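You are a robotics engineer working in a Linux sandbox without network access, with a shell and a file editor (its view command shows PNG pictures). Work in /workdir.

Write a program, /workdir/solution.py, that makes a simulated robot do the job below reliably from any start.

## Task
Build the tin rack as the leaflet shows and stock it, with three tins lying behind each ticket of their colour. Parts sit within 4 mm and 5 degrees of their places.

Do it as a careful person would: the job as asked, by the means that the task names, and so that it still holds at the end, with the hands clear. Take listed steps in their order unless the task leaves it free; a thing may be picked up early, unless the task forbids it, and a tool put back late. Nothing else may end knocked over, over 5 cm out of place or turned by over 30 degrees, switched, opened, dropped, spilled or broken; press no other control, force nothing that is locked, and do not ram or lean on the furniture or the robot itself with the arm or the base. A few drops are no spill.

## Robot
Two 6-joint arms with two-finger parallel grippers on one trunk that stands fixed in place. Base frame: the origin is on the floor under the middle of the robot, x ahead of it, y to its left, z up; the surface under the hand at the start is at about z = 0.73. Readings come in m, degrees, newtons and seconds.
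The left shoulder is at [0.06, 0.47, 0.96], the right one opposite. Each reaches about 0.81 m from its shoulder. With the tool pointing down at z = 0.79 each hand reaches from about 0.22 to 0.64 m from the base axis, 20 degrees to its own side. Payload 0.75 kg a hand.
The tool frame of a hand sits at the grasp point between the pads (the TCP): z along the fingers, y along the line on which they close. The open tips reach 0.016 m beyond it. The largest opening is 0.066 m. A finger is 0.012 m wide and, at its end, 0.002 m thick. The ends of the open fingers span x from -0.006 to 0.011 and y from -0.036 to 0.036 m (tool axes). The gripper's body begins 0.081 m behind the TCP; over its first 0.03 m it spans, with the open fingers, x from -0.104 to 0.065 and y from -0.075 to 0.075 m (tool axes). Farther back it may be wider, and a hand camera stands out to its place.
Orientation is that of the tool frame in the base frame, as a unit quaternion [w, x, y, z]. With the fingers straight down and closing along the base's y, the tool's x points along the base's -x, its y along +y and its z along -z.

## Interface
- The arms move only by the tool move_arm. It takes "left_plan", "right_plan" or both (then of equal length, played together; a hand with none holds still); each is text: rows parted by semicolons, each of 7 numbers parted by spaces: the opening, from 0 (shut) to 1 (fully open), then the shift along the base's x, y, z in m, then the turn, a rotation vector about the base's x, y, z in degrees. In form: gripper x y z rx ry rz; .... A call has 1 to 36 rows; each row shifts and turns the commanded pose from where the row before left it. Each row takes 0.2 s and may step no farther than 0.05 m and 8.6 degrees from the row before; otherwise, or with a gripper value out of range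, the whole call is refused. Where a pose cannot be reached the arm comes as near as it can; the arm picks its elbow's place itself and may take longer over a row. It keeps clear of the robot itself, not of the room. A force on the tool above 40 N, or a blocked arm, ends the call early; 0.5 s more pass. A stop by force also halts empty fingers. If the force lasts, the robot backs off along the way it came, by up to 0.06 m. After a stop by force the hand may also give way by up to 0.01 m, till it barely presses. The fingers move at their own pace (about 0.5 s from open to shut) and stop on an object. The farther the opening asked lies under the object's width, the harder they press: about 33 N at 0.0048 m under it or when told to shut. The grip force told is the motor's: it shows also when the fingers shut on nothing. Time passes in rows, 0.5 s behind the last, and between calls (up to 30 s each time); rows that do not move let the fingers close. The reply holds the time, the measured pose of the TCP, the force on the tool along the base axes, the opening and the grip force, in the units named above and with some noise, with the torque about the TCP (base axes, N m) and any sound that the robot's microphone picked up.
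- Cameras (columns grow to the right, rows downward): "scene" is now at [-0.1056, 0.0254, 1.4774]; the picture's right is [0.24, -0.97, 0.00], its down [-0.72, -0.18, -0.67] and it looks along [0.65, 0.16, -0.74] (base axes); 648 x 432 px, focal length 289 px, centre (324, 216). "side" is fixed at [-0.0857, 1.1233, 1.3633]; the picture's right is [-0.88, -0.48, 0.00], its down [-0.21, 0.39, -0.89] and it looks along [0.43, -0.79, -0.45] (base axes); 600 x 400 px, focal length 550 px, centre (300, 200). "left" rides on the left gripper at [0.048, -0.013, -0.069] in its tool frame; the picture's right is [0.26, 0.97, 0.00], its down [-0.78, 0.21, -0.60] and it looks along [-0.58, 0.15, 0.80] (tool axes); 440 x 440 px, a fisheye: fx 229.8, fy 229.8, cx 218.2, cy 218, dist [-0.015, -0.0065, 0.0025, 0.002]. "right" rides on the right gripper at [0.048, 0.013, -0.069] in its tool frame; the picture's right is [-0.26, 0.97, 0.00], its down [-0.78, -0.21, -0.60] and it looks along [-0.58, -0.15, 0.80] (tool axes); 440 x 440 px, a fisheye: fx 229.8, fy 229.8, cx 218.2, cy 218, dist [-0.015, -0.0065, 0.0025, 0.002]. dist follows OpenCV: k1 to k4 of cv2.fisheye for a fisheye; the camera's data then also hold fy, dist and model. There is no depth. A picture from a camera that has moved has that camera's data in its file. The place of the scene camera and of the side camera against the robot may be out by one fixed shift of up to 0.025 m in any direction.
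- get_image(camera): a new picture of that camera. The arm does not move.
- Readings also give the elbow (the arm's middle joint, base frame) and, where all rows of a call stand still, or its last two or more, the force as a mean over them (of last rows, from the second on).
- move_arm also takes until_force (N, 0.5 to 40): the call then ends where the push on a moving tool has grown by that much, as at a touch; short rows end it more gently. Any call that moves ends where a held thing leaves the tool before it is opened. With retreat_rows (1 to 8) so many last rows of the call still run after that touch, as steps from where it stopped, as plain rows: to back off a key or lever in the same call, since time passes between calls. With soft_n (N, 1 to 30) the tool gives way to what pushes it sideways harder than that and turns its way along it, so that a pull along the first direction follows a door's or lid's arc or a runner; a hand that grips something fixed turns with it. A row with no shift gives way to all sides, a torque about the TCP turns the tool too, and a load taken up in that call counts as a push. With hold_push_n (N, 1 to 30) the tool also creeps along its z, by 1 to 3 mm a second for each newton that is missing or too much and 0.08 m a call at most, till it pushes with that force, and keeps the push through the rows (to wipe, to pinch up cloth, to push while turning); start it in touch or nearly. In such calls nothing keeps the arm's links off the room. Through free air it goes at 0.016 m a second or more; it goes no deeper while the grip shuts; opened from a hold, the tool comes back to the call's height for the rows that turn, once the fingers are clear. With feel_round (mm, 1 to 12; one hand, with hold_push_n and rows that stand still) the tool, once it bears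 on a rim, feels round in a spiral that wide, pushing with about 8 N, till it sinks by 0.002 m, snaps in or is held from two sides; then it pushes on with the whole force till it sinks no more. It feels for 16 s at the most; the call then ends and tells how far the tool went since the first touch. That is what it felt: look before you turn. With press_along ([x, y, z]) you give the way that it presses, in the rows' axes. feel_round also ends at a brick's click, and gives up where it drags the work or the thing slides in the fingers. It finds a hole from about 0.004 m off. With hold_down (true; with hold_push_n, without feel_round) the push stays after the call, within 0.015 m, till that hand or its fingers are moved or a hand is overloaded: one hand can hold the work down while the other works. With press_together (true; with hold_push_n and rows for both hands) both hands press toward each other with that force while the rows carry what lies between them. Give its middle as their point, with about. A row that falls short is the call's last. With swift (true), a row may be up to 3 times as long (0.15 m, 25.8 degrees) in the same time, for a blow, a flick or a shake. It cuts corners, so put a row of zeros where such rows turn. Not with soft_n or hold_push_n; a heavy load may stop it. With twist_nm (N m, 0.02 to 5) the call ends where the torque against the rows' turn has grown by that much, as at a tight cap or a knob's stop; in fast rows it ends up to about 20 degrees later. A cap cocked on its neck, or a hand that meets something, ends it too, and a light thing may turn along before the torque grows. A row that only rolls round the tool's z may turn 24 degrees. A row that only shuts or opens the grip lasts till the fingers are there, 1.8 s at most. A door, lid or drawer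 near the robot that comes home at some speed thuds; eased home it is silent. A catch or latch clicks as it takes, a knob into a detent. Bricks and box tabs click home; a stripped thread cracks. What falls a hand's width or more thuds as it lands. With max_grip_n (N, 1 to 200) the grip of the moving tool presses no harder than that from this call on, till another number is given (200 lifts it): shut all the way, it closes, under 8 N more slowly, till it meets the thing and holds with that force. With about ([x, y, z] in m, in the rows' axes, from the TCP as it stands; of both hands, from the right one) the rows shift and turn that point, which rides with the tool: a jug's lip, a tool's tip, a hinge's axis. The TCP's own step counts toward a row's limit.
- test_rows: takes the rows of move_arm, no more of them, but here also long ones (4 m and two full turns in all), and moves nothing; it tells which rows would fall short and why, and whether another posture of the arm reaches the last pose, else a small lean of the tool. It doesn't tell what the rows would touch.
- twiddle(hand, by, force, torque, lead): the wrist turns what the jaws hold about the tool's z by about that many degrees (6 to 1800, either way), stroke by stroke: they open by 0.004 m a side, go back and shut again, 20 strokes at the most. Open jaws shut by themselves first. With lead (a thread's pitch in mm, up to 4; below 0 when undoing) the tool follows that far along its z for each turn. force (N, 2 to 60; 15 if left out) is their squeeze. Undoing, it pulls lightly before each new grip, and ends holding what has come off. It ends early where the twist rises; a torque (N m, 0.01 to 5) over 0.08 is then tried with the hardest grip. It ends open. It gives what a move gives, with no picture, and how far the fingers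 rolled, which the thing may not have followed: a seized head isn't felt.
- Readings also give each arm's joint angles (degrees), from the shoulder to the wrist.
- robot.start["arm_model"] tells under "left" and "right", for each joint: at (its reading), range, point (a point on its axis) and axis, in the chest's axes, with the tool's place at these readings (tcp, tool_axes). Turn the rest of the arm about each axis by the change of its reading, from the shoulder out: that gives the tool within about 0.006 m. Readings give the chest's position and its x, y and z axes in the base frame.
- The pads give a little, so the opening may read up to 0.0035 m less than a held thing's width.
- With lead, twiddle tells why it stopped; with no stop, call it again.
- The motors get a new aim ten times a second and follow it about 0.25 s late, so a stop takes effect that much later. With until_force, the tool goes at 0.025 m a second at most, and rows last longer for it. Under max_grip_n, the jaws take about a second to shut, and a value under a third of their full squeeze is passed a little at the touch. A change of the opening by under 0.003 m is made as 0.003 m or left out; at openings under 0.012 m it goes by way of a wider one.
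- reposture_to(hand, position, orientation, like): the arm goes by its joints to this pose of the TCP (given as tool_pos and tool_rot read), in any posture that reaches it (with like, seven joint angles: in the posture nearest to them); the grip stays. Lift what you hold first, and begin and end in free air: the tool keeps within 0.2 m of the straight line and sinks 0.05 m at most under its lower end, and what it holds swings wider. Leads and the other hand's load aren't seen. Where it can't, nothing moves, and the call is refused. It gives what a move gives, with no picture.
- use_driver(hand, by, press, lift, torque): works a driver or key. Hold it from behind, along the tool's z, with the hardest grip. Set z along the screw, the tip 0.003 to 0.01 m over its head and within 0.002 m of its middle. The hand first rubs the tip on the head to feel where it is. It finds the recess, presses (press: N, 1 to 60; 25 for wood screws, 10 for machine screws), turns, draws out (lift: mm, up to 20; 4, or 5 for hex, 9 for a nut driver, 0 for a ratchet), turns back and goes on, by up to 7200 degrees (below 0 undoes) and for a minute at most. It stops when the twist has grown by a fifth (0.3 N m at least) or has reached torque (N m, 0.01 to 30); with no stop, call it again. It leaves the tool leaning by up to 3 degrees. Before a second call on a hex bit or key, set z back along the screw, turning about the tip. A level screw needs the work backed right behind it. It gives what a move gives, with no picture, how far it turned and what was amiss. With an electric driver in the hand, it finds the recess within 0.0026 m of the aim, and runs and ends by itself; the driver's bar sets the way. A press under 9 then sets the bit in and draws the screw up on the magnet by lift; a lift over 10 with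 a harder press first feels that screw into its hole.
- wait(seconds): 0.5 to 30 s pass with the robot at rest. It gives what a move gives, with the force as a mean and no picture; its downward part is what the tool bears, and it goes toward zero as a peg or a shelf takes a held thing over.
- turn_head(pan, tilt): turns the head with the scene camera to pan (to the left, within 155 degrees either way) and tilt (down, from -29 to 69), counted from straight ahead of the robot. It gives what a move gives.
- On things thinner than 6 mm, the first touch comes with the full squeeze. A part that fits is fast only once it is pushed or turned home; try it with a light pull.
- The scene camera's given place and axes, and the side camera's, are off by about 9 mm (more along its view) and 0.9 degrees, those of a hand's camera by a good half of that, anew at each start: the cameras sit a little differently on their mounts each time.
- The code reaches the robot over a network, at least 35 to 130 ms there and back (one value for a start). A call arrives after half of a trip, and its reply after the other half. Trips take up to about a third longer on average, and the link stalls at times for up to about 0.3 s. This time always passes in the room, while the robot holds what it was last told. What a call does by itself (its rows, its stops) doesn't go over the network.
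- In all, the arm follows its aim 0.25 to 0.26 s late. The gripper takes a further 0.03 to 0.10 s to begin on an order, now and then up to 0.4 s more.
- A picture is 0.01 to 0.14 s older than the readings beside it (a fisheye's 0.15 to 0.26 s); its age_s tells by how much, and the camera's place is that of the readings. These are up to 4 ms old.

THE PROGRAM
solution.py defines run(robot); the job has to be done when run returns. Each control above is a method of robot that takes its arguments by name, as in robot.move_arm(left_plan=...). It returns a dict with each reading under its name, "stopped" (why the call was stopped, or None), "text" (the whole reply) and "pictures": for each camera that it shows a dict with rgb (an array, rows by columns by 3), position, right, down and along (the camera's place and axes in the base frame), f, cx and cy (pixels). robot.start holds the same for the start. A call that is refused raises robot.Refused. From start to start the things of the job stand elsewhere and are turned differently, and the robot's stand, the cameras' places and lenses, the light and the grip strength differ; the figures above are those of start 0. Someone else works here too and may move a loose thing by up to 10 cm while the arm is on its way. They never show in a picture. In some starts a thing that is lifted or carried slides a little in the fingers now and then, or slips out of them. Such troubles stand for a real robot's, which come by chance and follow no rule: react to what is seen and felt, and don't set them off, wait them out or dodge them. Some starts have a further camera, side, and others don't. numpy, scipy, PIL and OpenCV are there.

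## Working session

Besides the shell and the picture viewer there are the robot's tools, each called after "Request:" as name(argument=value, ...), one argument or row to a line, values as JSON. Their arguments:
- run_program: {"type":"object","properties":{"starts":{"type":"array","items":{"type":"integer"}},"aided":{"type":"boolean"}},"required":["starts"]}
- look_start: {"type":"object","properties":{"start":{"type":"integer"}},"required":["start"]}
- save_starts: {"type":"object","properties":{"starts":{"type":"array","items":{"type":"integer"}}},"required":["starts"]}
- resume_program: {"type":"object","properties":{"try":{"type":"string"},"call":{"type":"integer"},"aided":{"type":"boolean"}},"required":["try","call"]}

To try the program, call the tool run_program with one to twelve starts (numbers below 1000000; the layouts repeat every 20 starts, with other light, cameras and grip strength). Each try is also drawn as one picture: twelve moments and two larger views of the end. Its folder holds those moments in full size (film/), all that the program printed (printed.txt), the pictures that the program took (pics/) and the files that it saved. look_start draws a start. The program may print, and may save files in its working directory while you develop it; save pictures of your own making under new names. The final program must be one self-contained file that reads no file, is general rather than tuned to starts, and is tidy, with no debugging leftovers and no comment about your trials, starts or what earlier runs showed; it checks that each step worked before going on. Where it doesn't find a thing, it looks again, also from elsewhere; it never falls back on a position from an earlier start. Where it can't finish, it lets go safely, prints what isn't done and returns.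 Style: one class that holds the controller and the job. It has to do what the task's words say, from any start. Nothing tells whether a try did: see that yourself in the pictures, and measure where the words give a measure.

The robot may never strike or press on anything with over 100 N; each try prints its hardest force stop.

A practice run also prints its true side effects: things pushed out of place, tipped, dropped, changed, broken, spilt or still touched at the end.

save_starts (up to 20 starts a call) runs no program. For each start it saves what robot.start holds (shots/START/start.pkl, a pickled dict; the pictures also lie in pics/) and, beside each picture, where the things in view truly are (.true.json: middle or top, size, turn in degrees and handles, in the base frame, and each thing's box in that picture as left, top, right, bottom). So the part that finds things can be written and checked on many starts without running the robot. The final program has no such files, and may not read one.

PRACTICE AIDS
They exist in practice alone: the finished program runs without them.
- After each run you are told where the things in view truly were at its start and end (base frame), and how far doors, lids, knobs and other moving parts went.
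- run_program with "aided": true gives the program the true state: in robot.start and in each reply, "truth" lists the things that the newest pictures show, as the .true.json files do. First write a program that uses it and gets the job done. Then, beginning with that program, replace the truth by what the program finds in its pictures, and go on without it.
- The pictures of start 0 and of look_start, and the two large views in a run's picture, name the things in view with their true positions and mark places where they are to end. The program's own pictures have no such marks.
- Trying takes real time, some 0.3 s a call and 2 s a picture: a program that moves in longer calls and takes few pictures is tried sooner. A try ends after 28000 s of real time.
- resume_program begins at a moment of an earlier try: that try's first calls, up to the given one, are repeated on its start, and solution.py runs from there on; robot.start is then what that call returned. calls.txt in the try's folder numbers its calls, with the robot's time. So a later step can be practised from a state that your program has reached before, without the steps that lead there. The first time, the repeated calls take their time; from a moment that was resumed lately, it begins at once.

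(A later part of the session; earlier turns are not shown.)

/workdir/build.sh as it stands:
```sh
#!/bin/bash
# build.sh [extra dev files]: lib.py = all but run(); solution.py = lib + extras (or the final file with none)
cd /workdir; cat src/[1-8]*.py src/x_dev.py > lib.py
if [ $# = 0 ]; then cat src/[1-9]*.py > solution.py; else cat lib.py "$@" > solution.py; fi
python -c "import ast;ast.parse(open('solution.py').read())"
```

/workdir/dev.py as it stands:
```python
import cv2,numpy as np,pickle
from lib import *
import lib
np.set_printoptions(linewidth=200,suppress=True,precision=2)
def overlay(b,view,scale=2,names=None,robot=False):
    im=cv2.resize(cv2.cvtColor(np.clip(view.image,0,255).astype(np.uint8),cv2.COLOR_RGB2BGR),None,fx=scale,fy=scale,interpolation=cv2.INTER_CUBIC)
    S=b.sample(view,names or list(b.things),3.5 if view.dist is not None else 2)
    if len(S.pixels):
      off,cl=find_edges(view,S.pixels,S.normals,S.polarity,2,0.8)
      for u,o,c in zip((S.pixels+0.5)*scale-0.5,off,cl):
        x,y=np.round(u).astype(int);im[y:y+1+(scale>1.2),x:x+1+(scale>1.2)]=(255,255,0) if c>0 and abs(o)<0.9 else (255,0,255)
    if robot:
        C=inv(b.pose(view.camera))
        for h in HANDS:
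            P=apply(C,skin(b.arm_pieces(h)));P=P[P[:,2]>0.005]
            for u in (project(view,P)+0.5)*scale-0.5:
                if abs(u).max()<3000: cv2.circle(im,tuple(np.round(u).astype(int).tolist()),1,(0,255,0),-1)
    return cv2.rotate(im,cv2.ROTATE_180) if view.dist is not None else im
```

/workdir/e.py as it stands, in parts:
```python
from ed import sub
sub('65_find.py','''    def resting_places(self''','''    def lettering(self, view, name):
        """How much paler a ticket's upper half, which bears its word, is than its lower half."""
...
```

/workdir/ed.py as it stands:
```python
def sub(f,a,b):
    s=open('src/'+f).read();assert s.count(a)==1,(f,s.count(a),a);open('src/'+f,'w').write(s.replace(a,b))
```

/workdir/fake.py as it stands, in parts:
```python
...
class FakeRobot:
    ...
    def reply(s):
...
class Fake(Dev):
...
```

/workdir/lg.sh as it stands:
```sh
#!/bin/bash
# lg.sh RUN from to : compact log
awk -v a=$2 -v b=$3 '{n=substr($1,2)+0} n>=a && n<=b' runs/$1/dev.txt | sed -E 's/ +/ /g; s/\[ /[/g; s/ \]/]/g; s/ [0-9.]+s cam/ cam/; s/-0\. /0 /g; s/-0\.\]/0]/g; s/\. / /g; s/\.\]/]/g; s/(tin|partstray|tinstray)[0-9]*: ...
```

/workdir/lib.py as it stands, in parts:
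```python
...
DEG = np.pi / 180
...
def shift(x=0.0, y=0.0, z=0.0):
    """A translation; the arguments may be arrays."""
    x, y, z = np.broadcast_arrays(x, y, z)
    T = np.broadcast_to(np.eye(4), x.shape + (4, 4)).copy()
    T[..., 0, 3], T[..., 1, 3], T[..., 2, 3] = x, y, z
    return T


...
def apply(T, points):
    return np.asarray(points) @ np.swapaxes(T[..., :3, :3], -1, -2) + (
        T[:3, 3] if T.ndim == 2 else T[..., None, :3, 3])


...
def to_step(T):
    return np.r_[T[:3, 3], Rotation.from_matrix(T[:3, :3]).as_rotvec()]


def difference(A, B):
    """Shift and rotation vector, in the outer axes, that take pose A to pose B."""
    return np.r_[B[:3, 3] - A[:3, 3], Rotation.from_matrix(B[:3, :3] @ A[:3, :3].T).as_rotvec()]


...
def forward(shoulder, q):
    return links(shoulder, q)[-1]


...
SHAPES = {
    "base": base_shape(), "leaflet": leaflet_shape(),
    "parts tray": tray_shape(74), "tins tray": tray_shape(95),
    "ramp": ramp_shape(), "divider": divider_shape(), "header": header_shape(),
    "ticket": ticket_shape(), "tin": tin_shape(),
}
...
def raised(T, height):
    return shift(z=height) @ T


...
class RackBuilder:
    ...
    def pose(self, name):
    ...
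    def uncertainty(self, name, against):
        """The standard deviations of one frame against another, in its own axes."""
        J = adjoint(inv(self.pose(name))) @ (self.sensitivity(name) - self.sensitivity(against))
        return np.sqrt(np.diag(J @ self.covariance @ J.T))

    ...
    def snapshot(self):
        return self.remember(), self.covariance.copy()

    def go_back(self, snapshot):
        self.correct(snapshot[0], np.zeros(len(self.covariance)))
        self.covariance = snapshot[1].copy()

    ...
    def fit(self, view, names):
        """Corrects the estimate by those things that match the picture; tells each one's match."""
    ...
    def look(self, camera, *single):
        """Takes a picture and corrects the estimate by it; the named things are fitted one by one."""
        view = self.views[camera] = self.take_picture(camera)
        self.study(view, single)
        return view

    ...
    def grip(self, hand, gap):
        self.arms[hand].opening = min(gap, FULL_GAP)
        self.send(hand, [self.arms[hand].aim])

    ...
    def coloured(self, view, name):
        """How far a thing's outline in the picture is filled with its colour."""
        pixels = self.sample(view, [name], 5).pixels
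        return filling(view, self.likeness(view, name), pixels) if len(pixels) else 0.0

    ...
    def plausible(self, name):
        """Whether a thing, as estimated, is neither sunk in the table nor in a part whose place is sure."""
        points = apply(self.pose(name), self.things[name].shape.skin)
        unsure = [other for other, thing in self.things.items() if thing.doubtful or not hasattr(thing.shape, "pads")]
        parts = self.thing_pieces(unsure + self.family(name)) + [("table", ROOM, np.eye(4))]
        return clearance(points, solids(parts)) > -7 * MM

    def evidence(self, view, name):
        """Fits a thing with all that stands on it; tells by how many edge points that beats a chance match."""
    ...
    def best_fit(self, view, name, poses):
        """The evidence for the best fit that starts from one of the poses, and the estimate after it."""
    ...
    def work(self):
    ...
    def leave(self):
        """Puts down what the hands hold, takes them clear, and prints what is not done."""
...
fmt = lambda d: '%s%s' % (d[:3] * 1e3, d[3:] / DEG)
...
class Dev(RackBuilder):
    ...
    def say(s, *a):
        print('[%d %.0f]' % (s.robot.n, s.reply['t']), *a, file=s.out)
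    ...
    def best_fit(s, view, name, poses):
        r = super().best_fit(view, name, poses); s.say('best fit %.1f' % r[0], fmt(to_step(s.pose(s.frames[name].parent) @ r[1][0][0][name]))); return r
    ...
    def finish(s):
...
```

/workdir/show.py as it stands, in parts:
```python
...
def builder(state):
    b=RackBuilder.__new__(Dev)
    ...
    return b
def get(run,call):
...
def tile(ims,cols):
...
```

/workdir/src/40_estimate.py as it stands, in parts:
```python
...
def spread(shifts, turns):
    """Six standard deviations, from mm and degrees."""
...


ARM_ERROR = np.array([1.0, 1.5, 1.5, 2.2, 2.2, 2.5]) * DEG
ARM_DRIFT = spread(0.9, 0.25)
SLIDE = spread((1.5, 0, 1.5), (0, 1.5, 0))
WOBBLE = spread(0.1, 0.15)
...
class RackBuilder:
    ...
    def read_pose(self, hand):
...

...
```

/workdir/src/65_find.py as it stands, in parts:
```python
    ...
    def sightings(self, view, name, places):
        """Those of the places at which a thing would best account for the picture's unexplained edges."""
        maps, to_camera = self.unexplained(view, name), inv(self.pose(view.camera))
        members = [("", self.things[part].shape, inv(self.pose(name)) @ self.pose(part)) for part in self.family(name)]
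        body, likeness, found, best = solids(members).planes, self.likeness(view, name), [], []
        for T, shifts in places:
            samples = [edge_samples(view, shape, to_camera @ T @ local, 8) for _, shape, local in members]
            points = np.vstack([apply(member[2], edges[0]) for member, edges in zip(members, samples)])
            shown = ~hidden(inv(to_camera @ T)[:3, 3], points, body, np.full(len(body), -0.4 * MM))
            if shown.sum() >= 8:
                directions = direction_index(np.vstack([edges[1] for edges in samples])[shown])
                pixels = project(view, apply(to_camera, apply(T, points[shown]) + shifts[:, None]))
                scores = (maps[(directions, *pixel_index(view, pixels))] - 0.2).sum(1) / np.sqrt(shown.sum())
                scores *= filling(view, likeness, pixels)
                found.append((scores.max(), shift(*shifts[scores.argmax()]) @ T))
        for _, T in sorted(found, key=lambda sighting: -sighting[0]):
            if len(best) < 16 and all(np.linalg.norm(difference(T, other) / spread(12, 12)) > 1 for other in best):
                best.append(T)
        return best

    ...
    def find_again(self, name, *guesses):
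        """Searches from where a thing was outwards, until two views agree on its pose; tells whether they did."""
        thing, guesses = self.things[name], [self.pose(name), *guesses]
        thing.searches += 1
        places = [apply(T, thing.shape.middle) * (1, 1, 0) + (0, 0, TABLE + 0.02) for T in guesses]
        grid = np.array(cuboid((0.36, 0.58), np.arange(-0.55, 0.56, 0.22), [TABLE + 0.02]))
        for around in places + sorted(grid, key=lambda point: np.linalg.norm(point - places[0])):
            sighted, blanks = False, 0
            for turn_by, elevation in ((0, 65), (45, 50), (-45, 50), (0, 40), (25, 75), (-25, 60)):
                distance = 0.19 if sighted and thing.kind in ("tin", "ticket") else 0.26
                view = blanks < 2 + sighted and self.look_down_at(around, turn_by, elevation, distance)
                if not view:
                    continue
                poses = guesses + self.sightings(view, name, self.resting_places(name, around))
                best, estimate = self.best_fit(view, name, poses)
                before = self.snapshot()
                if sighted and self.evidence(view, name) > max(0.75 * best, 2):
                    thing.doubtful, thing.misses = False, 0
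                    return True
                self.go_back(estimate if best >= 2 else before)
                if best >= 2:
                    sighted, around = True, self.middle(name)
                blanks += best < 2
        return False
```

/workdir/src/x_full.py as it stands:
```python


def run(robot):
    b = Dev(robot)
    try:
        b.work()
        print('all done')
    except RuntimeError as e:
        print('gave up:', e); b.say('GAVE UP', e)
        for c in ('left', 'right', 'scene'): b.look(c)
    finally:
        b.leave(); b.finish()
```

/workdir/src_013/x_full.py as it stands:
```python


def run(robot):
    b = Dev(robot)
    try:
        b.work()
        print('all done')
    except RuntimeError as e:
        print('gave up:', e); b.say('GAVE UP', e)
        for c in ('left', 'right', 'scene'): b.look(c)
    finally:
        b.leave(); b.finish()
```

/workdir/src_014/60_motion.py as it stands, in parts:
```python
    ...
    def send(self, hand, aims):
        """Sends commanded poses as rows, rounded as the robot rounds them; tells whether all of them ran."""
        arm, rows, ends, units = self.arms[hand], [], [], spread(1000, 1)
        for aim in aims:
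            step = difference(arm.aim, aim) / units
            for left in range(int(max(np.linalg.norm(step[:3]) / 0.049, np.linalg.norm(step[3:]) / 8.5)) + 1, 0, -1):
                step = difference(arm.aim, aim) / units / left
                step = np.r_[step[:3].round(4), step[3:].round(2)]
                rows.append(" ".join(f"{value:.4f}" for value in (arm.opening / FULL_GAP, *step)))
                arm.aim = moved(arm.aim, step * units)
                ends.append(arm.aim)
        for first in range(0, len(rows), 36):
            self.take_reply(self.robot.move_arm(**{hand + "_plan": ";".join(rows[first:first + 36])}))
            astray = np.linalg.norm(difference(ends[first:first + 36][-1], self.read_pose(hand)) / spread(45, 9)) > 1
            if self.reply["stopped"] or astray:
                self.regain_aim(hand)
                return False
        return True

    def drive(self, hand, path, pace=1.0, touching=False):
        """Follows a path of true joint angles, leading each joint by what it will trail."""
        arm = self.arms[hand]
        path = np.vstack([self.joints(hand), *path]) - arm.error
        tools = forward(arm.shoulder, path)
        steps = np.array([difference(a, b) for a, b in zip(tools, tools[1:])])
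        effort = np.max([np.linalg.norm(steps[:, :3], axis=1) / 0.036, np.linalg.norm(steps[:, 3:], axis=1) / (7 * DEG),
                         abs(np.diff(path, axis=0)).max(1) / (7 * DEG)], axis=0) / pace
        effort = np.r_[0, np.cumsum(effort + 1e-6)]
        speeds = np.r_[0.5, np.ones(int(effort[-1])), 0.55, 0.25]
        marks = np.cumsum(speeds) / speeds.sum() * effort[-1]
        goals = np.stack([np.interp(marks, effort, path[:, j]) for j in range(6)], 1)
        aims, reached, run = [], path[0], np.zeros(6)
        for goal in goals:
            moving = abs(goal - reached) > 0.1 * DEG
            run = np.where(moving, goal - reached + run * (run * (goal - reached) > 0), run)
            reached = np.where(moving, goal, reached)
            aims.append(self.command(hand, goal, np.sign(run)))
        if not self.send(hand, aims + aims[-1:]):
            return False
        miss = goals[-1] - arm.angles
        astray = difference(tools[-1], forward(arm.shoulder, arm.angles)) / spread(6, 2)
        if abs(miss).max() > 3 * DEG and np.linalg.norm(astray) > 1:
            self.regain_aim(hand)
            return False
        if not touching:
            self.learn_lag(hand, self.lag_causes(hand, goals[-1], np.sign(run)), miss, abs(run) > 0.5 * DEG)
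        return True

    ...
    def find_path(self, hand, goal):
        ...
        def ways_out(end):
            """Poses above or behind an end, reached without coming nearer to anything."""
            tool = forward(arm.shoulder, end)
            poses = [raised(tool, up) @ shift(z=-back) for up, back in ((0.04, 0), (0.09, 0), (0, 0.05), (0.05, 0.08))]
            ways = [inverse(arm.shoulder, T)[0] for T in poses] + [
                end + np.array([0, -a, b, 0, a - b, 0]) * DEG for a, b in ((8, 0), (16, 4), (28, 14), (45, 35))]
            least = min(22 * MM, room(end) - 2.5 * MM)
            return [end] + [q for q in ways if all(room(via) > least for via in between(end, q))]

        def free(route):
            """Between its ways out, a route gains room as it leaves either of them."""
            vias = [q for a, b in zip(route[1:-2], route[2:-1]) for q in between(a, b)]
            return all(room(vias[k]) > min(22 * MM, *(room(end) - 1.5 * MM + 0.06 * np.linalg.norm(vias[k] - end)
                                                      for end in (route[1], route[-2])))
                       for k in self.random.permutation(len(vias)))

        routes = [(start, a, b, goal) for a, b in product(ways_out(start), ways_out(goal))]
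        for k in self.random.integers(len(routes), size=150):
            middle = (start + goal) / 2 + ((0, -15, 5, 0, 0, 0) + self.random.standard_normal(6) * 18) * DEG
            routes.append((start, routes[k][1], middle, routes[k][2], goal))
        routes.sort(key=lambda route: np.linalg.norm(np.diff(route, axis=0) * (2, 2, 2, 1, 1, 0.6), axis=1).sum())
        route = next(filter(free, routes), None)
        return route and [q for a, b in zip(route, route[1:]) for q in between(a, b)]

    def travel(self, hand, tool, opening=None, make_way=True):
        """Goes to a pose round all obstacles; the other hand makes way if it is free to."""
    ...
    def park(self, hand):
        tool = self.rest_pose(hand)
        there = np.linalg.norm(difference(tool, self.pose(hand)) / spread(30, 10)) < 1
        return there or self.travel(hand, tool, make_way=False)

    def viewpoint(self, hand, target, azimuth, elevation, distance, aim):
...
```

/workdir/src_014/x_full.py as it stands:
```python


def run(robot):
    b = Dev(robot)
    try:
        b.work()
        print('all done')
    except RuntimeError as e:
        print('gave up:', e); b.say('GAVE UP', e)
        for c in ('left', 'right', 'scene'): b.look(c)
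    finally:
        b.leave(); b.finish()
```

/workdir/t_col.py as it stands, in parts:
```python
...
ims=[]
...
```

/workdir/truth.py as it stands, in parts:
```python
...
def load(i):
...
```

Request:
resume_program(
  try="014_start68",
  call=54,
)

```text
start 68: the program ran to its end; ended at 588 s after 197 calls; force stops 0; side effects: none; picture: runs/015_start68/film.png
truly, at the start (base frame, m): tin rack base middle [0.489, 0.031, 0.738], turned -89.0 degrees; ramp middle [0.31, 0.367, 0.763], turned 180.0 degrees; tomato ticket middle [0.388, 0.227, 0.752], turned 0.0 degrees; small tomato puree tin middle [0.388, -0.271, 0.761], turned -88.0 degrees; small tomato puree tin middle [0.3, -0.184, 0.761], turned -88.0 degrees; small tomato puree tin middle [0.475, -0.357, 0.761], turned -88.0 degrees; ramp middle [0.388, 0.367, 0.763], turned 180.0 degrees; peas ticket middle [0.466, 0.227, 0.752], turned 0.0 degrees; small garden pea tin middle [0.308, -0.364, 0.761], turned -88.0 degrees; small garden pea tin middle [0.468, -0.177, 0.761], turned -88.0 degrees; small garden pea tin middle [0.384, -0.181, 0.761], turned -88.0 degrees; ramp middle [0.466, 0.367, 0.763], turned 180.0 degrees; milk ticket middle [0.31, 0.227, 0.752], turned 0.0 degrees; small milk tin middle [0.472, -0.267, 0.761], turned -88.0 degrees; small milk tin middle [0.391, -0.361, 0.761], turned -88.0 degrees; small milk tin middle [0.304, -0.274, 0.761], turned -88.0 degrees
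truly, at the end (base frame, m): tin rack base middle [0.488, 0.033, 0.738], turned -89.0 degrees; ramp middle [0.492, -0.048, 0.763], turned -89.0 degrees; tomato ticket middle [0.388, 0.113, 0.796], turned 92.0 degrees; small tomato puree tin middle [0.388, -0.271, 0.761], turned -88.0 degrees; small tomato puree tin middle [0.3, -0.184, 0.761], turned -88.0 degrees; small tomato puree tin middle [0.475, -0.357, 0.761], turned -88.0 degrees; ramp middle [0.489, 0.114, 0.763], turned -89.0 degrees; peas ticket middle [0.389, 0.032, 0.796], turned -89.0 degrees; small garden pea tin middle [0.308, -0.364, 0.761], turned -88.0 degrees; small garden pea tin middle [0.468, -0.177, 0.761], turned -88.0 degrees; small garden pea tin middle [0.384, -0.181, 0.761], turned -88.0 degrees; ramp middle [0.491, 0.033, 0.763], turned -89.0 degrees; milk ticket middle [0.391, -0.051, 0.796], turned -88.0 degrees; small milk tin middle [0.472, -0.267, 0.761], turned -88.0 degrees; small milk tin middle [0.391, -0.361, 0.761], turned -88.0 degrees; small milk tin middle [0.304, -0.274, 0.761], turned -88.0 degrees
all done
Not done: 4 x divider
Not done: 1 x header
Not done: 1 x red tin
Not done: 1 x green tin
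Not done: 1 x blue tin
Not done: 1 x red tin
Not done: 1 x green tin
Not done: 1 x blue tin
Not done: 1 x red tin
Not done: 1 x green tin
Not done: 1 x blue tin
cpu 94 pics 74 search ramp 2@66 search ticket 6@210
```

```bash
cd /workdir; grep -v " look " runs/015_start68/dev.txt | cut -c1-150 | sed -n '1,40p'; echo ....; grep -n "ticket 6" runs/015_start68/dev.txt | head -1;  ./lg.sh 015_start68 196 240 170
```

```text
[54 123] MARK search ramp 2
[55 127] l move [258 298 973] err [-0.2  0.7 -0.2] [-0.1  0.1 -0. ] F [-1.4 -0.9  3.1] gap 65.7  
[56 127] best fit 45.2 [328.1 253.4 765.8][-79.7  43.5 -51.2]
[57 139] l move [257 252 927] err [-1.   0.2 -0.6] [ 0.2  0.3 -0.2] F [0.2 1.2 2.4] gap 65.7  
[58 139] best fit 39.7 [328.4 253.9 764.9][-78.2  42.3 -52.8]
[59 155] l move [352 347 927] err [-0.1  0.9  0.3] [0.2 0.2 0.1] F [-6.1  0.8 -0.2] gap 65.7  
[60 155] best fit 32.3 [329.4 253.4 763. ][-75.2  40.7 -52.3]
[61 167] l move [316 333 883] err [-0.1  0.   0.8] [-0.  -0.4 -0.1] F [ 6.6  0.1 -2.8] gap 65.7  
[62 167] best fit 23.0 [348.  287.8 765.2][ 88.4 -45.9 -33.7]
[63 182] l move [328 282 947] err [ 0.6 -0.3  0.2] [-0.1  0.1 -0.1] F [-4.4  4.  -0.9] gap 65.7  
[64 182] best fit 15.4 [328.  254.6 759.6][-79.4  45.6 -48.2]
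[65 195] l move [335 315 935] err [ 1.2 -0.6  1.4] [-0.2 -0.   0.1] F [ 5.4 -3.1  0.7] gap 65.7  
[66 195] best fit 36.9 [324.8 251.5 768.4][-80.7  46.2 -49.1]
[66 195] FOUND ramp 2 moved [  34.1    5.7 -127.9][-50.8  79.3 -21.7] at [328.  252.8 765.5][-80.   43.9 -50.6]
[66 195] MARK bring ramp 4 to y=0
[66 195] TAKE left ramp 4 u12.5 y0.0 z28.3 p15.0f roll 5
[67 211] l move [459 367 825] err [ 0.2 -0.7 -0.8] [-0.1  0.1  0.2] F [-7.3  0.3  1.9] gap 61.7  
[69 213] l move [460 362 770] err [-1.   0.9 -1.2] [-0.2  0.3 -0.1] F [-1.3  0.3  2.6] gap 61.7  
[70 215] took gap 50.3 force 33 u12.0 y0.0 z27.3 p15.2f
[71 216] l touch [462 362 801] err [1.4 0.3 0.8] [ 0.1 -0.3 -0.1] F [ 1.6 -0.3 -6.8] gap 50.3  
[72 216] PLACE left ramp 4 u12.9 y0.0 z27.2 p14.7f
[74 229] l move [496  33 812] err [ 0.8 -0.8 -0.4] [-0.2 -0.3 -0. ] F [ 0.6 -1.3 -1.3] gap 50.3  off [ 0.6 -0.4 41.5][-0.1 -0.4 -0.1]
[76 234] r move [ 489 -116  870] err [ 3.   1.2 -2.3] [-0.2 -0.1  0.2] F [-6.6 -4.2  1.8] gap 66.0  
[77 235] l move [495  34 790] err [ 0.3  1.3 -0.8] [0.1 0.1 0.3] F [-6.7  8.2  1.1] gap 50.2  off [ 0.3  1.3 21.2][0.1 0.1 0.3]
[80 238] l touch [494  34 779] err [ 1.1 -1.5  4.7] [-0.5 -0.5  0.2] F [-3.7  3.5  2.9] gap 50.2  off [-0.8  0.4  9.8][0.1 0.  0.2]
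[83 245] l touch [493  34 773] err [ 1.1 -2.1  1.4] [-0.7 -0.4 -0.1] F [ 13.7 -17.   -6.8] gap 50.0  off [-1.8  1.1  4. ][-0.1  0.2 -0.1]
[84 247] l touch [495  34 770] err [ 1.8 -1.6  7.4] [-0.4 -0.5 -0.1] F [ 6.9 -8.6  6.5] gap 50.0  off [-0.3  0.6  0.5][ 0.2  0.  -0.1]
[85 248] l touch [494  34 773] err [-0.1  0.2  3.5] [0.2 0.1 0.2] F [-10.9  12.3   0.5] gap 50.0  
[87 251] l move [488  31 825] err [-0.  -0.3  1.6] [ 0.1 -0.1 -0.1] F [ 5.7 -7.2 -3.5] gap 59.0  
[89 251] DONE ramp 4 [0. 0. 0.][0. 0. 0.] 56s
[89 251] MARK bring ramp 2 to y=-81
[89 251] TAKE left ramp 2 u0.0 y-10.0 z18.4 EDGE along [7.  7.1 0.6] roll 0
[91 263] l move [327 285 827] err [0.1 0.5 0.2] [0.2 0.1 0. ] F [ 3.8 -2.8 -5.4] gap 44.0  
[93 265] l move [336 271 780] err [-2.   0.8 -0.3] [0.2 0.2 0.2] F [-3.4  2.7  5.2] gap 44.0  
[94 267] l touch [332 273 769] err [-0.7  0.3 -1.4] [ 0.2 -0.  -0.3] F [-3.2  0.6  3.5] gap 44.0  
[95 268] took gap 34.1 force 33 u-6.7 y1.0 z17.8 EDGE along [6.8 7.3 0.6]
[96 270] l touch [333 274 798] err [ 0.8  0.3 -0.8] [0.2 0.1 0. ] F [ 3.6 -1.2 -9. ] gap 34.1  
[98 276] l move [389  57 913] err [0.3 0.2 1.4] [-0.  -0.5 -0.4] F [-5.6  4.7  0.3] gap 34.1  
[99 276] TAKE right ramp 2 u25.5 y0.0 z23.6 p15.0f roll 0
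[100 280] r move [360   3 940] err [ 1.9  0.7 -1.5] [-0.3 -0.1  0.5] F [ 0.4 -1.5 -4.6] gap 62.0  
....
162:[202 478] MARK bring ticket 6 to y=81
[196 472] l touch [386 32 827] err [1.6 -1.1 2.8] [-0.5 -0.5 0.2] F [2 0 5.1] gap 0.8 off [0 1.2 9.8][0.2 0 0.2]
[197 474] l touch [387 31 817] err [1.9 -1.9 6.6] [-0.7 -0.4 0.1] F [0 -1.2 9.4] gap 0.8 off [0.1 0.4 -0.5][-0.1 0.1 0.1]
[198 475] l touch [387 30 818] err [0.2 -0.7 0.6] [-0.1 -0.1 -0.1] F [1.4 -3.2 -0.5] gap 0.8 
[200 478] l move [386 31 870] err [-0.4 0 -1.5] [0.2 0.1 -0.1] F [0.3 0.3 -3.5] gap 10.8 
[201 478] look right cam [0 0 0][0 0 0] base:195/0.92 ticket7:13/0.77 ticket 7[-0.1 -0.1 0][0 -0.2 0.1] base[0 -0.1 0][0 0 0] off [0 0.5 -0.5][-0.2 0 0.3]
[202 478] look left cam [0.2 -0.1 0.4][-0.1 0 0] base:128/0.95 ticket7:11/0.82 off [0.1 0.4 -0.5][-0.3 0.1 0.3]
[202 478] DONE ticket 7 [0 0 0][0 0 0] 28s
[202 478] MARK bring ticket 6 to y=81
[202 478] TAKE left ticket 6 u0.0 y0.0 z30.0 p0.0 roll 0
[203 483] l move [386 226 829] err [-0.5 -1.8 -0.2] [-0.1 -0.1 0] F [6.2 -4.6 -2.3] gap 17.8 
[204 483] look left cam [-0.2 0.3 -0.1][-0.1 0.1 -0.2] base:88/0.75 ticket6:19/0.16 
[204 483] MISSED gap 17.8 force 0 
[204 483] MARK search ticket 6
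[205 486] l move [353 270 929] err [-0.2 -0.4 0.8] [-0.2 -0.1 0.1] F [5 -6.2 -0.2] gap 65.7 
[206 486] look left cam [0.1 0.1 -0.2][-0.1 0 0.1] base:130/0.98 
[206 486] best fit 3.7 [417.8 224.2 736.7][18.4 92.6 129.9]
[207 493] l move [375 243 849] err [-0.7 0.1 0] [0.1 0.1 -0.3] F [1.7 -0.7 3.5] gap 65.7 
[208 493] look left cam [-0.4 -0.4 -0.2][-0.1 0 0] base:90/0.94 divider9:47/0.43 
[208 493] best fit 7.9 [416.5 221.6 740.1][23.2 105.5 124.7]
[209 503] l move [428 286 849] err [0.5 -0.5 0.4] [0 0.3 0.1] F [-7 0.7 1.8] gap 65.7 
[210 503] look left cam [-0.3 -0.1 -0.9][0 -0.1 0.1] base:124/1.00 partstray:35/0.11 
[210 503] best fit 11.6 [420 226.1 739.3][24.4 107.6 119]
[210 503] FOUND ticket 6 moved [37.9 -7.9 0.6][22.9 110.2 116.6] at [421.2 222.5 734.8][22.9 110.1 116.6]
[210 503] TAKE left ticket 6 u0.0 y10.0 z14.0 EDGE along [0 -10 0] roll 0
[211 509] l move [424 230 810] err [-0.3 0.4 -0.9] [-0.1 -0.1 -0.1] F [-6.5 5.1 0.5] gap 51.7 
[212 509] look left cam [-0.6 -0.4 -0.1][-0.1 0.1 0] base:127/0.94 ticket6:46/0.96 ticket 6[0 0.3 0][0.9 -0.4 0] 
[213 511] l move [425 232 758] err [0 0 2] [0.1 0.1 0.3] F [-2.3 0.6 7.5] gap 51.4 
[214 513] l touch [423 233 750] err [2.1 -2 4.9] [-0.4 -0.7 -0.1] F [-1.4 1.3 10.4] gap 51.5 
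[215 514] took gap 38.8 force 33 u-0.0 y4.9 z13.7 EDGE along [0 -10 0]
[216 516] l touch [423 233 786] err [0 0 0.4] [0.3 0.4 0.1] F [-1.5 0.7 -3.9] gap 38.8 
[217 516] look left cam [0.1 -0.4 -0.4][0 0 0] base:96/0.98 ticket6:51/0.96 ticket 6[0.1 -0.4 0.2][1 -0.2 0.1] 
[218 523] l move [346 -16 898] err [-0.4 -0.6 0.7] [-0.1 -0.1 0] F [1.7 -1.6 2.8] gap 38.8 
[219 523] look left cam [0.3 0.4 -0.3][0 0.1 0] base:111/0.90 ticket6:51/0.88 ticket 6[0 0.4 0.1][0.9 0.1 0] 
[219 523] TAKE right ticket 6 u0.0 y0.0 z30.0 p-30.0 roll 0
[220 526] r move [300 -33 959] err [-1.4 -1.4 -1.9] [-0.4 0.2 0.2] F [-2.8 -7.8 -0.6] gap 18.1 
[221 526] look right cam [0 0.2 0.2][0 0 0] base:197/0.96 ticket6:21/0.81 ticket 6[-0.1 -0.1 -0.1][0.7 0 -0.2] 
[222 528] r move [321 -26 916] err [0 0.1 0.5] [-0.1 0.1 0.1] F [-1.1 -0.6 2.8] gap 18.1 
[223 529] took gap 0.8 force 33 u0.7 y0.0 z30.3 p-29.9
[225 532] l move [376 21 912] err [0.5 0.2 -0.6] [0.1 0.2 0.2] F [-1.8 -0.6 -4.4] gap 51.8 
[226 532] look left cam [0.2 -0.1 -0.2][0 0 0] base:139/0.86 ticket6:39/0.82 ticket 6[0.6 0 0][0 -0.5 0] 
[226 532] PLACE right ticket 6 u0.3 y-0.0 z30.3 p-30.4
[227 537] l move [359 520 1020] err [-0.4 0.1 -0.2] [0 -0.1 -0.1] F [6.6 0.7 2.9] gap 51.8 
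[228 540] r move [385 106 858] err [0.7 -0.4 -1] [-0.1 -0.1 -0.1] F [-9.4 -13.7 -0.4] gap 0.8 off [0.4 -0.3 42.9][-0.2 0 0]
[229 540] look right cam [0.4 -0.6 0.3][0.2 0.2 0] base:115/0.93 ticket6:19/1.00 ticket 6[-0.2 -0.2 0.2][-0.2 -0.3 0.2] off [0.3 -0.4 43.4][-0.3 0.3 0.2]
[230 546] l move [232 128 914] err [-0.9 -0.1 -0.3] [0.2 0.2 0] F [-0.1 -1.2 3.1] gap 65.8 
[231 548] r move [385 105 841] err [0.5 -0.1 2] [0.3 0 -0.1] F [-0.1 1.4 2.8] gap 0.8 off [0.5 0.1 26.1][0.3 -0.1 -0.1]
[232 548] look left cam [0 0 0.5][-0.2 0.1 0] base:187/0.93 ticket6:20/0.70 ticket 6[-0.3 0 0.1][0 -0.3 0] off [0.5 0.5 26.2][0 -0.1 -0.1]
[233 548] look right cam [0.1 0.1 0.1][0.1 0 0] base:111/0.95 ticket6:19/0.89 ticket 6[0.3 0.1 -0.2][0.1 0.1 0.1] off [0.6 0.4 26.1][0.1 -0.1 0.1]
[234 550] r touch [385 104 825] err [1.2 1.1 2.3] [0.7 -0.2 -0.1] F [2.8 3 3] gap 0.8 off [-0.1 -0.9 9.4][0 0.1 -0.1]
[235 552] r touch [385 105 815] err [2.1 1.6 6.8] [0.8 -0.4 -0.1] F [1.6 1.7 6.8] gap 0.8 off [0.8 -0.4 0][0.2 0 -0.1]
[236 553] r touch [385 105 815] err [-0.2 0.8 0.4] [0.2 0 0] F [4 4.9 -0.4] gap 0.8 
[238 556] r move [386 93 866] err [0.1 1.2 -0.1] [0.4 -0.1 -0.1] F [9.4 13.1 -1.5] gap 10.8 
[239 556] look left cam [0.1 0 0][0 0 0] base:190/0.95 ticket6:13/0.85 ticket 6[-0.5 -0.6 -0.2][0 -0.1 0] off [0.2 0.1 -0.2][0.1 0 -0.1]
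[240 556] look right cam [0.4 -0.5 -0.1][0 0 0] base:105/0.94 ticket6:7/0.86 ticket 6[0.1 0.5 -0.2][0 0 0] base[-0.3 0.2 0][0 0 0] off [0.7 -0.1 -0.4][0.1 0 -0.1]
[240 556] DONE ticket 6 [0 0 0][0 0 0] 78s
[240 556] MARK check
```

View /workdir/runs/015_start68/film.png

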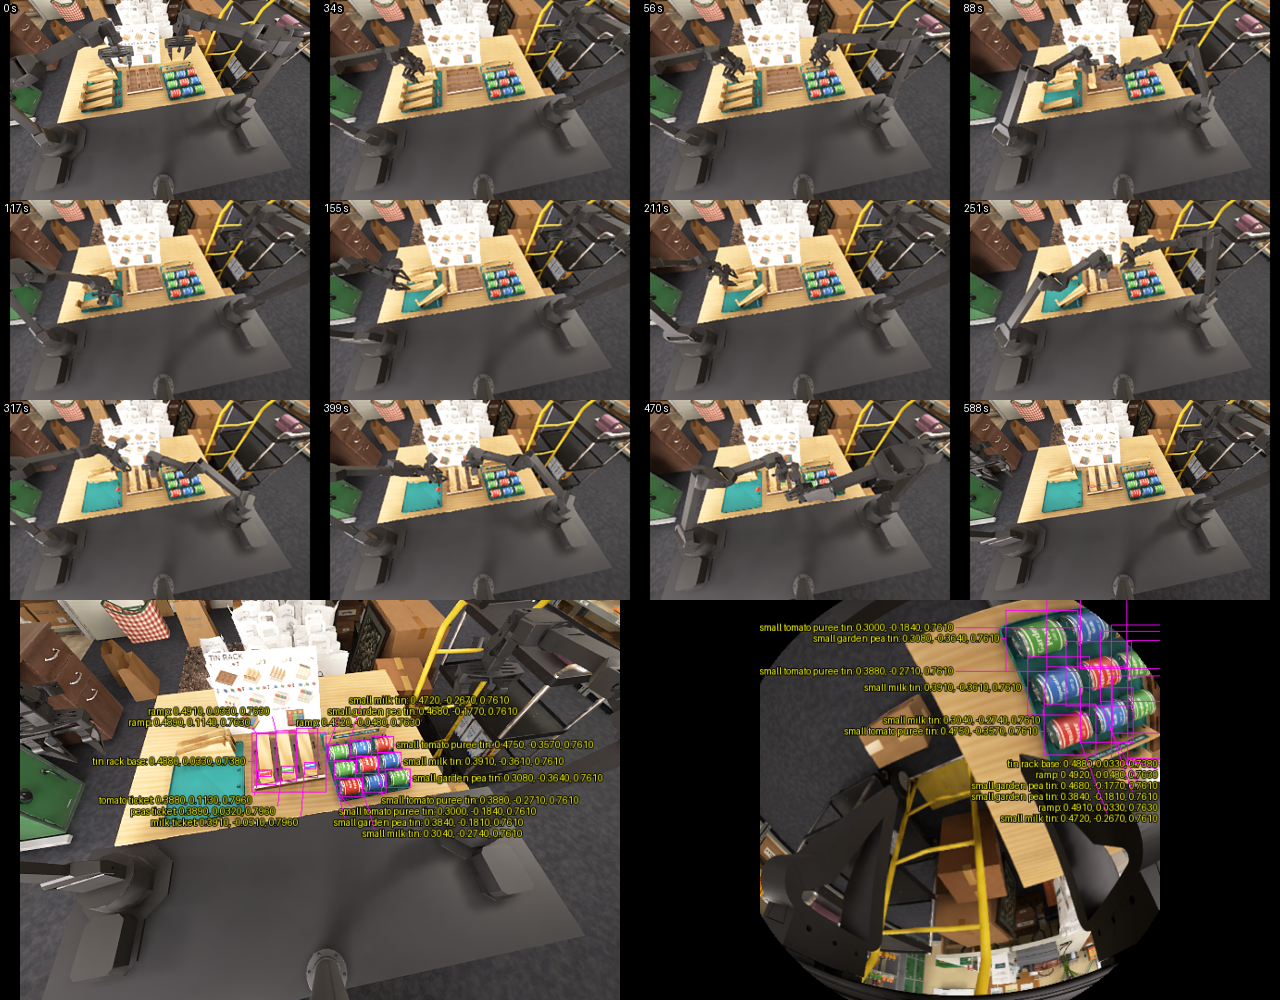

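```bash
cd /workdir; export OMP_NUM_THREADS=1 OPENBLAS_NUM_THREADS=1; ./build.sh src/x_full.py; cat > t_ev.py <<'E'
from show import *
run,name=sys.argv[1],sys.argv[2].replace('_',' ');ims=[]
for c in sys.argv[3:]:
    d,v=get(run,int(c));b=builder(d['after']);T=b.pose(name)
    print(c,'prior',fmt(to_step(T)),'unc',fmt(b.uncertainty(name,v.camera)))
    snap=b.snapshot();ev=b.evidence(v,name);m=b.fit(v,[name])
    print('   cont ev %.1f'%ev,m,'col %.2f'%b.coloured(v,name),b.plausible(name),fmt(to_step(b.pose(name))));ims.append(overlay(b,v,1.0,[name]))
    b.go_back(snap);best,est=b.best_fit(v,name,[T]);b.go_back(est);print('   ',b.fit(v,[name]),'col %.2f'%b.coloured(v,name));ims.append(overlay(b,v,1.0,[name]))
cv2.imwrite('v/s.png',tile(ims,4))
E
python t_ev.py 015_start68 ramp_2 58 60 62 64 66
```

```text
58 prior [328.03 253.21 765.88][-79.66  43.62 -51.18] unc [0.59 1.46 0.62][0.73 0.23 0.66]
   cont ev 17.1 {'ramp 2': (143, np.float64(0.7622377622377622))} col 1.00 True [328.06 253.13 765.96][-78.86  43.1  -51.49]
[0 139] best fit 15.1 [327.36 252.29 762.86][-73.86  39.6  -53.7 ]
    {'ramp 2': (134, np.float64(0.6865671641791045))} col 1.00
60 prior [328.52 253.88 764.79][-78.16  42.3  -52.83] unc [0.96 0.97 0.64][0.79 0.56 0.98]
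   cont ev 16.1 {'ramp 2': (156, np.float64(0.7948717948717948))} col 0.99 True [329.26 253.34 764.42][-76.39  41.64 -51.96]
[0 155] best fit 33.7 [329.63 253.8  763.97][-75.21  40.96 -52.24]
    {'ramp 2': (157, np.float64(0.802547770700637))} col 0.99
62 prior [329.88 253.32 762.93][-75.18  40.73 -52.38] unc [0.7  1.12 0.53][0.6  0.21 0.36]
   cont ev 13.4 {'ramp 2': (152, np.float64(0.7236842105263158))} col 0.90 True [329.97 253.67 764.05][-75.34  41.04 -52.18]
[0 167] best fit 2.1 [328.06 254.34 766.33][-72.32  39.67 -52.43]
    {'ramp 2': (155, np.float64(0.6580645161290323))} col 0.92
64 prior [348.03 287.81 765.19][ 88.43 -45.9  -33.73] unc [2.51 3.38 0.65][0.64 0.33 1.72]
   cont ev 5.6 {'ramp 2': (119, np.float64(0.6890756302521008))} col 1.00 True [346.25 290.18 767.5 ][ 87.71 -45.57 -33.91]
[0 182] best fit 13.8 [351.27 284.9  762.01][ 85.32 -42.11 -36.6 ]
    {'ramp 2': (124, np.float64(0.6935483870967742))} col 0.98
66 prior [327.96 254.6  759.53][-79.42  45.58 -48.2 ] unc [1.01 2.85 0.56][0.78 0.3  1.63]
   cont ev 25.2 {'ramp 2': (141, np.float64(0.7659574468085106))} col 1.00 True [328.03 252.73 765.58][-80.02  43.89 -50.59]
[0 195] best fit 47.3 [329.96 254.29 765.84][-75.08  42.04 -51.31]
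    {'ramp 2': (145, np.float64(0.8896551724137931))} col 1.00
```

View /workdir/v/s.png

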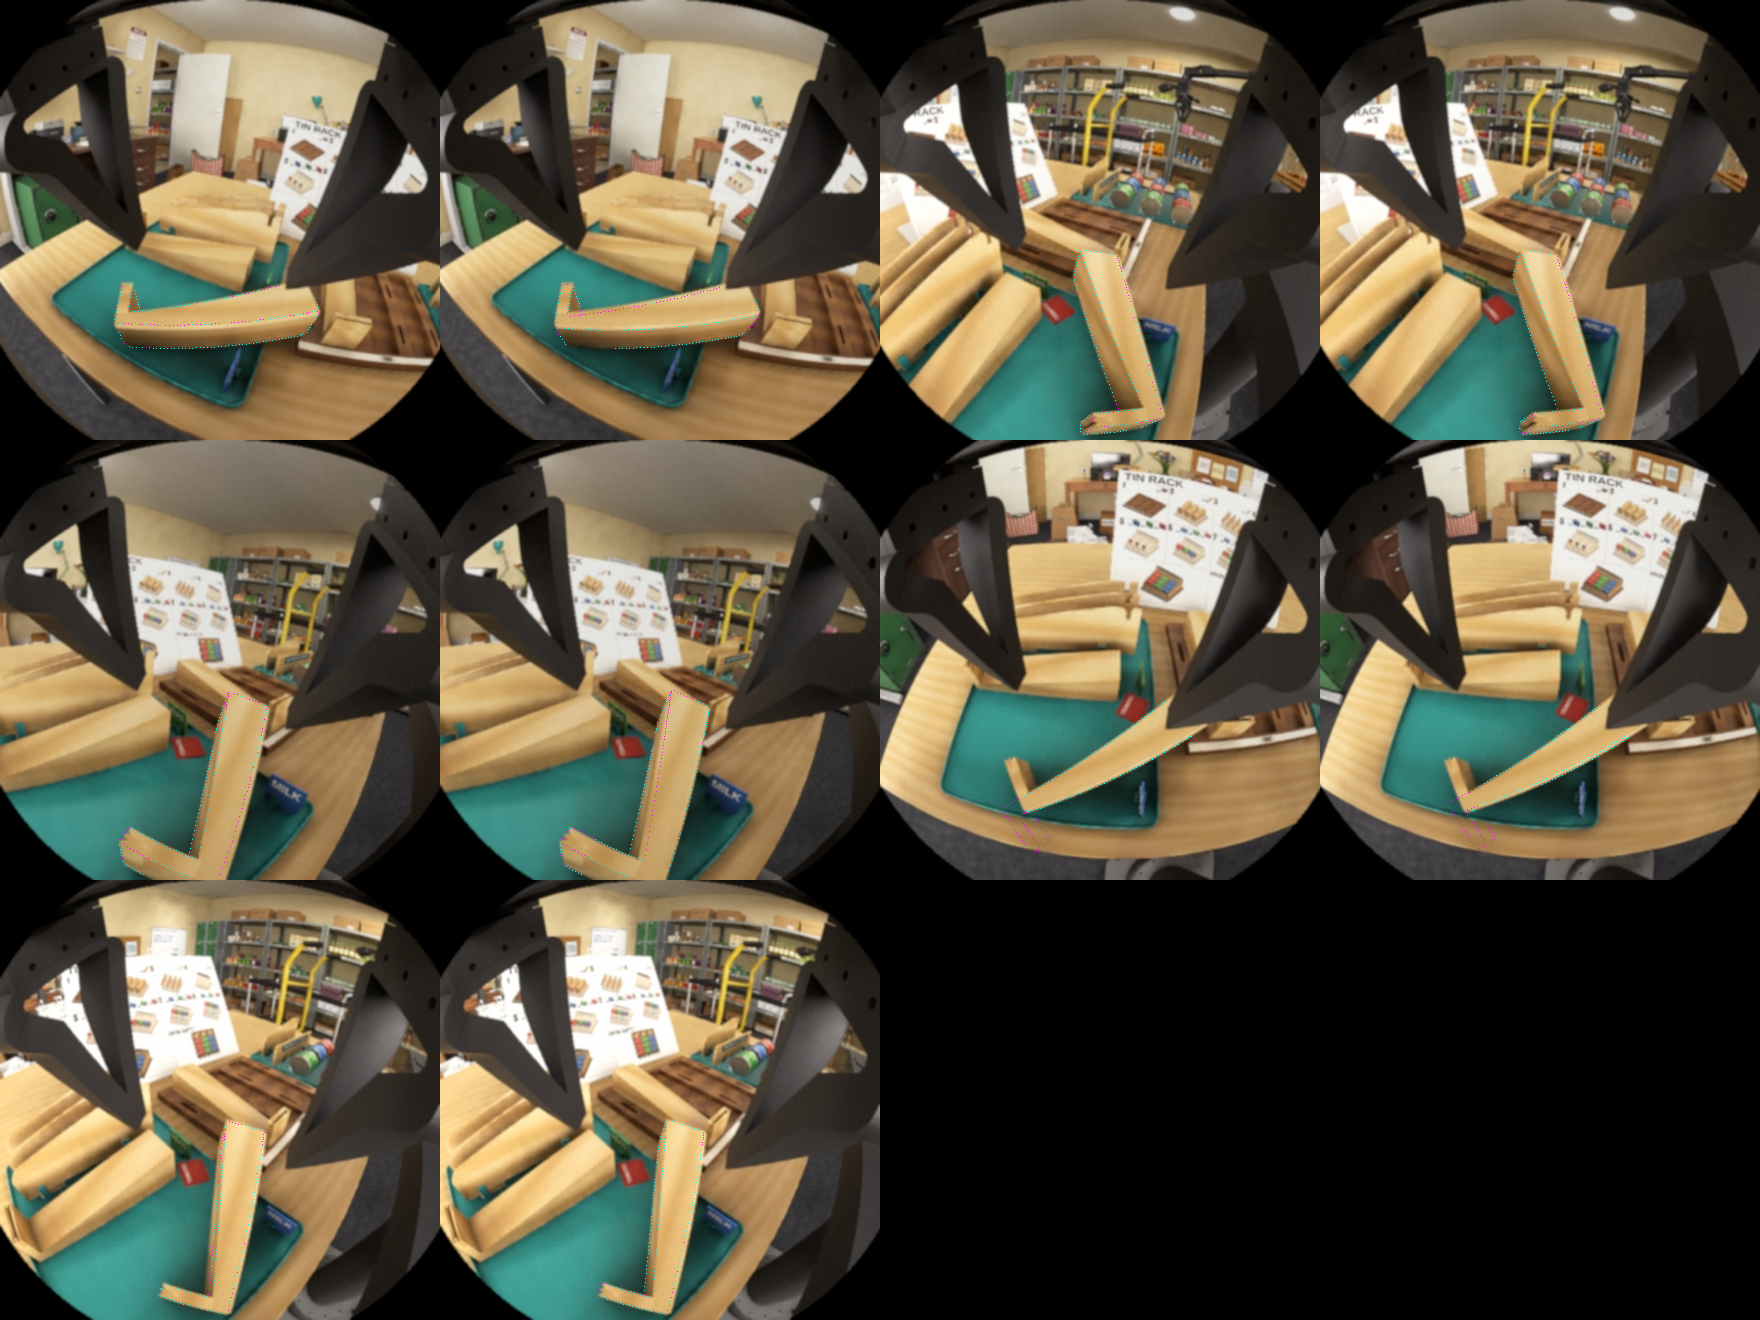

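```bash
cd /workdir; export OMP_NUM_THREADS=1 OPENBLAS_NUM_THREADS=1; python - <<'E'
from ed import sub
sub('65_find.py','''                before = self.snapshot()
                if sighted and self.evidence(view, name) > max(0.75 * best, 2):
                    thing.doubtful, thing.misses = False, 0
                    return True
                self.go_back(estimate if best >= 2 else before)
                if best >= 2:
''','''                before, earlier = self.snapshot(), self.pose(name)
                agreed = sighted and self.evidence(view, name) > max(0.75 * best, 2)
                if not agreed:
                    self.go_back(estimate if best >= 2 else before)
                    agreed = sighted and best >= 2 and alike(earlier, self.pose(name), 8, 8)
                if agreed:
                    thing.doubtful, thing.misses = False, 0
                    return True
                if best >= 2:
''')
sub('65_find.py','''all(np.linalg.norm(difference(T, other) / spread(12, 12)) > 1 for other in best)''','''not any(alike(T, other, 12, 12) for other in best)''')
sub('40_estimate.py','''

ARM_ERROR =''','''

def alike(A, B, shifts, turns):
    """Whether two poses lie within so many mm and degrees of each other."""
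    return np.linalg.norm(difference(A, B) / spread(shifts, turns)) < 1


ARM_ERROR =''')
sub('60_motion.py','''            astray = np.linalg.norm(difference(ends[first:first + 36][-1], self.read_pose(hand)) / spread(45, 9)) > 1
            if self.reply["stopped"] or astray:
''','''            if self.reply["stopped"] or not alike(ends[first:first + 36][-1], self.read_pose(hand), 45, 9):
''')
sub('60_motion.py','''        astray = difference(tools[-1], forward(arm.shoulder, arm.angles)) / spread(6, 2)
        if abs(miss).max() > 3 * DEG and np.linalg.norm(astray) > 1:
''','''        if abs(miss).max() > 3 * DEG and not alike(tools[-1], forward(arm.shoulder, arm.angles), 6, 2):
''')
sub('60_motion.py','''        there = np.linalg.norm(difference(tool, self.pose(hand)) / spread(30, 10)) < 1
        return there or self.travel(hand, tool, make_way=False)
''','''        return alike(tool, self.pose(hand), 30, 10) or self.travel(hand, tool, make_way=False)
''')
E
./build.sh src/x_full.py; cat > t_fh.py <<'E'
from fake import *
rows={};t=time.time()
for i in map(int,sys.argv[1:]):
    b=Fake(i)
    try: b.work();r='ok'
    except RuntimeError as e: r=str(e)
    print(i,r,'t %.0f'%b.reply['t'],end='; ',flush=True)
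    for m in b.moves:
        if m['held'] and m['pace']==0.85:
            kind=m['held'].split()[0]
            T=forward(m['shoulder'],np.vstack([m['q0'],m['path']]))@m['local']
            z=np.array([apply(x,SHAPES[kind].skin)[:,2].min() for x in T])-0.73
            if z[0]<0.06: rows.setdefault(kind,[]).append((z[0],z.max(),z[-1],z.mean(),len(z)/1e3))
print('cpu %.0f'%(time.time()-t))
for k,v in rows.items():
    v=np.array(v)*1e3
    print(k,len(v),'start,max,end,mean,len  median',np.median(v,0).round(),'p90',np.percentile(v,90,axis=0).round())
E
python t_fh.py 0 1 2 3 7 8
```

```text
0 ok t 851; 1 ok t 712; 2 ok t 860; 3 ok t 720; 7 ok t 920; 8 ok t 812; cpu 168
ramp 18 start,max,end,mean,len  median [ 37. 170.  49. 116.  40.] p90 [ 37. 209.  66. 129.  54.]
divider 24 start,max,end,mean,len  median [ 50. 155.  47. 129.  33.] p90 [ 50. 277.  47. 171.  54.]
header 6 start,max,end,mean,len  median [ 49. 140. 134. 121.  20.] p90 [ 49. 158. 148. 126.  22.]
ticket 18 start,max,end,mean,len  median [ 39. 129.  92. 101.  22.] p90 [ 39. 129.  92. 103.  29.]
tin 54 start,max,end,mean,len  median [ 34. 157. 122. 111.  28.] p90 [ 34. 232. 189. 135.  33.]
```

```bash
cd /workdir; export OMP_NUM_THREADS=1 OPENBLAS_NUM_THREADS=1; cp src/60_motion.py /tmp/60_before.py; python - <<'E'
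from ed import sub
sub('60_motion.py','''        routes.sort(key=lambda route: np.linalg.norm(np.diff(route, axis=0) * (2, 2, 2, 1, 1, 0.6), axis=1).sum())
        route = next(filter(free, routes), None)
''','''        route = next(filter(free, sorted(routes, key=effort)), None)
''')
sub('60_motion.py','''        routes = [(start, a, b, goal) for''','''        def effort(route):
            """Short routes come first, and low ones for a load."""
            length = np.linalg.norm(np.diff(route, axis=0) * (2, 2, 2, 1, 1, 0.6), axis=1).sum()
            vias = np.linspace(route[1:-2], route[2:-1], 4)
            return length + 15 * forward(arm.shoulder, vias)[..., 2, 3].max() if arm.held else length

        routes = [(start, a, b, goal) for''')
sub('60_motion.py','''            poses = [raised(tool, up) @ shift(z=-back) for up, back in ((0.04, 0), (0.09, 0), (0, 0.05), (0.05, 0.08))]
''','''            poses = [raised(tool, up) @ shift(z=-back)
                     for up, back in ((0.04, 0), (0.065, 0), (0.09, 0), (0, 0.05), (0.05, 0.08))]
''')
E
./build.sh src/x_full.py; python t_fh.py 0 1 2 3 7 8
```

```text
0 ok t 842; 1 ok t 715; 2 ok t 857; 3 ok t 719; 7 ok t 925; 8 ok t 828; cpu 178
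ramp 18 start,max,end,mean,len  median [ 37. 138.  49. 105.  39.] p90 [ 37. 179.  66. 124.  57.]
divider 24 start,max,end,mean,len  median [ 50. 138.  47. 113.  34.] p90 [ 50. 173.  47. 125.  53.]
header 6 start,max,end,mean,len  median [ 49. 143. 134. 122.  20.] p90 [ 49. 194. 145. 151.  24.]
ticket 18 start,max,end,mean,len  median [ 39. 104.  92.  92.  22.] p90 [ 39. 129.  92. 103.  29.]
tin 54 start,max,end,mean,len  median [ 34. 131. 122. 106.  28.] p90 [ 34. 191. 191. 122.  33.]
```

```bash
cd /workdir; export OMP_NUM_THREADS=1 OPENBLAS_NUM_THREADS=1; cat > src/x_stress.py <<'E'


class Stress(Dev):
    """opens the fingers in mid-carry, to practise the recovery"""
    def plan_drops(s):
        s.dice = r = np.random.default_rng(int(abs(s.reply['left_tool_pos'][0] * 1e4 + s.reply['right_contact_force'][2] * 1e5 + s.reply['left_contact_force'][0] * 1e7)))
        s.drops = {'ramp': r.integers(3), 'ticket': r.integers(3), 'tin': r.integers(9)}
        s.say('DROPS', s.drops); s.dropped = set()
    def drive(s, hand, path, pace=1.0, touching=False):
        name = s.arms[hand].held
        if name and pace == 0.85 and len(path) > 8:
            kind = s.things[name].kind
            if kind not in s.dropped and s.drops.get(kind) == sum(s.things[n].kind == kind for n in s.seated):
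                s.dropped.add(kind); k = int(len(path) * s.dice.uniform(0.25, 0.95))
                super().drive(hand, path[:k], pace)
                s.say('DROP', name, fmt(to_step(s.pose(name)))); s.notes.append('DROP %s@%d' % (name, s.robot.n))
                s.grip(hand, s.arms[hand].width + 0.012); s.grip(hand, 0)
                return False
        return super().drive(hand, path, pace, touching)


def run(robot):
    b = Stress(robot); b.plan_drops()
    try:
        b.work()
        print('all done')
    except RuntimeError as e:
        print('gave up:', e); b.say('GAVE UP', e)
        for c in ('left', 'right', 'scene'): b.look(c)
    finally:
        import io, contextlib
        with contextlib.redirect_stdout(io.StringIO()): b.leave()
        b.finish()
E
./build.sh src/x_stress.py
```

```text
(no output)
```

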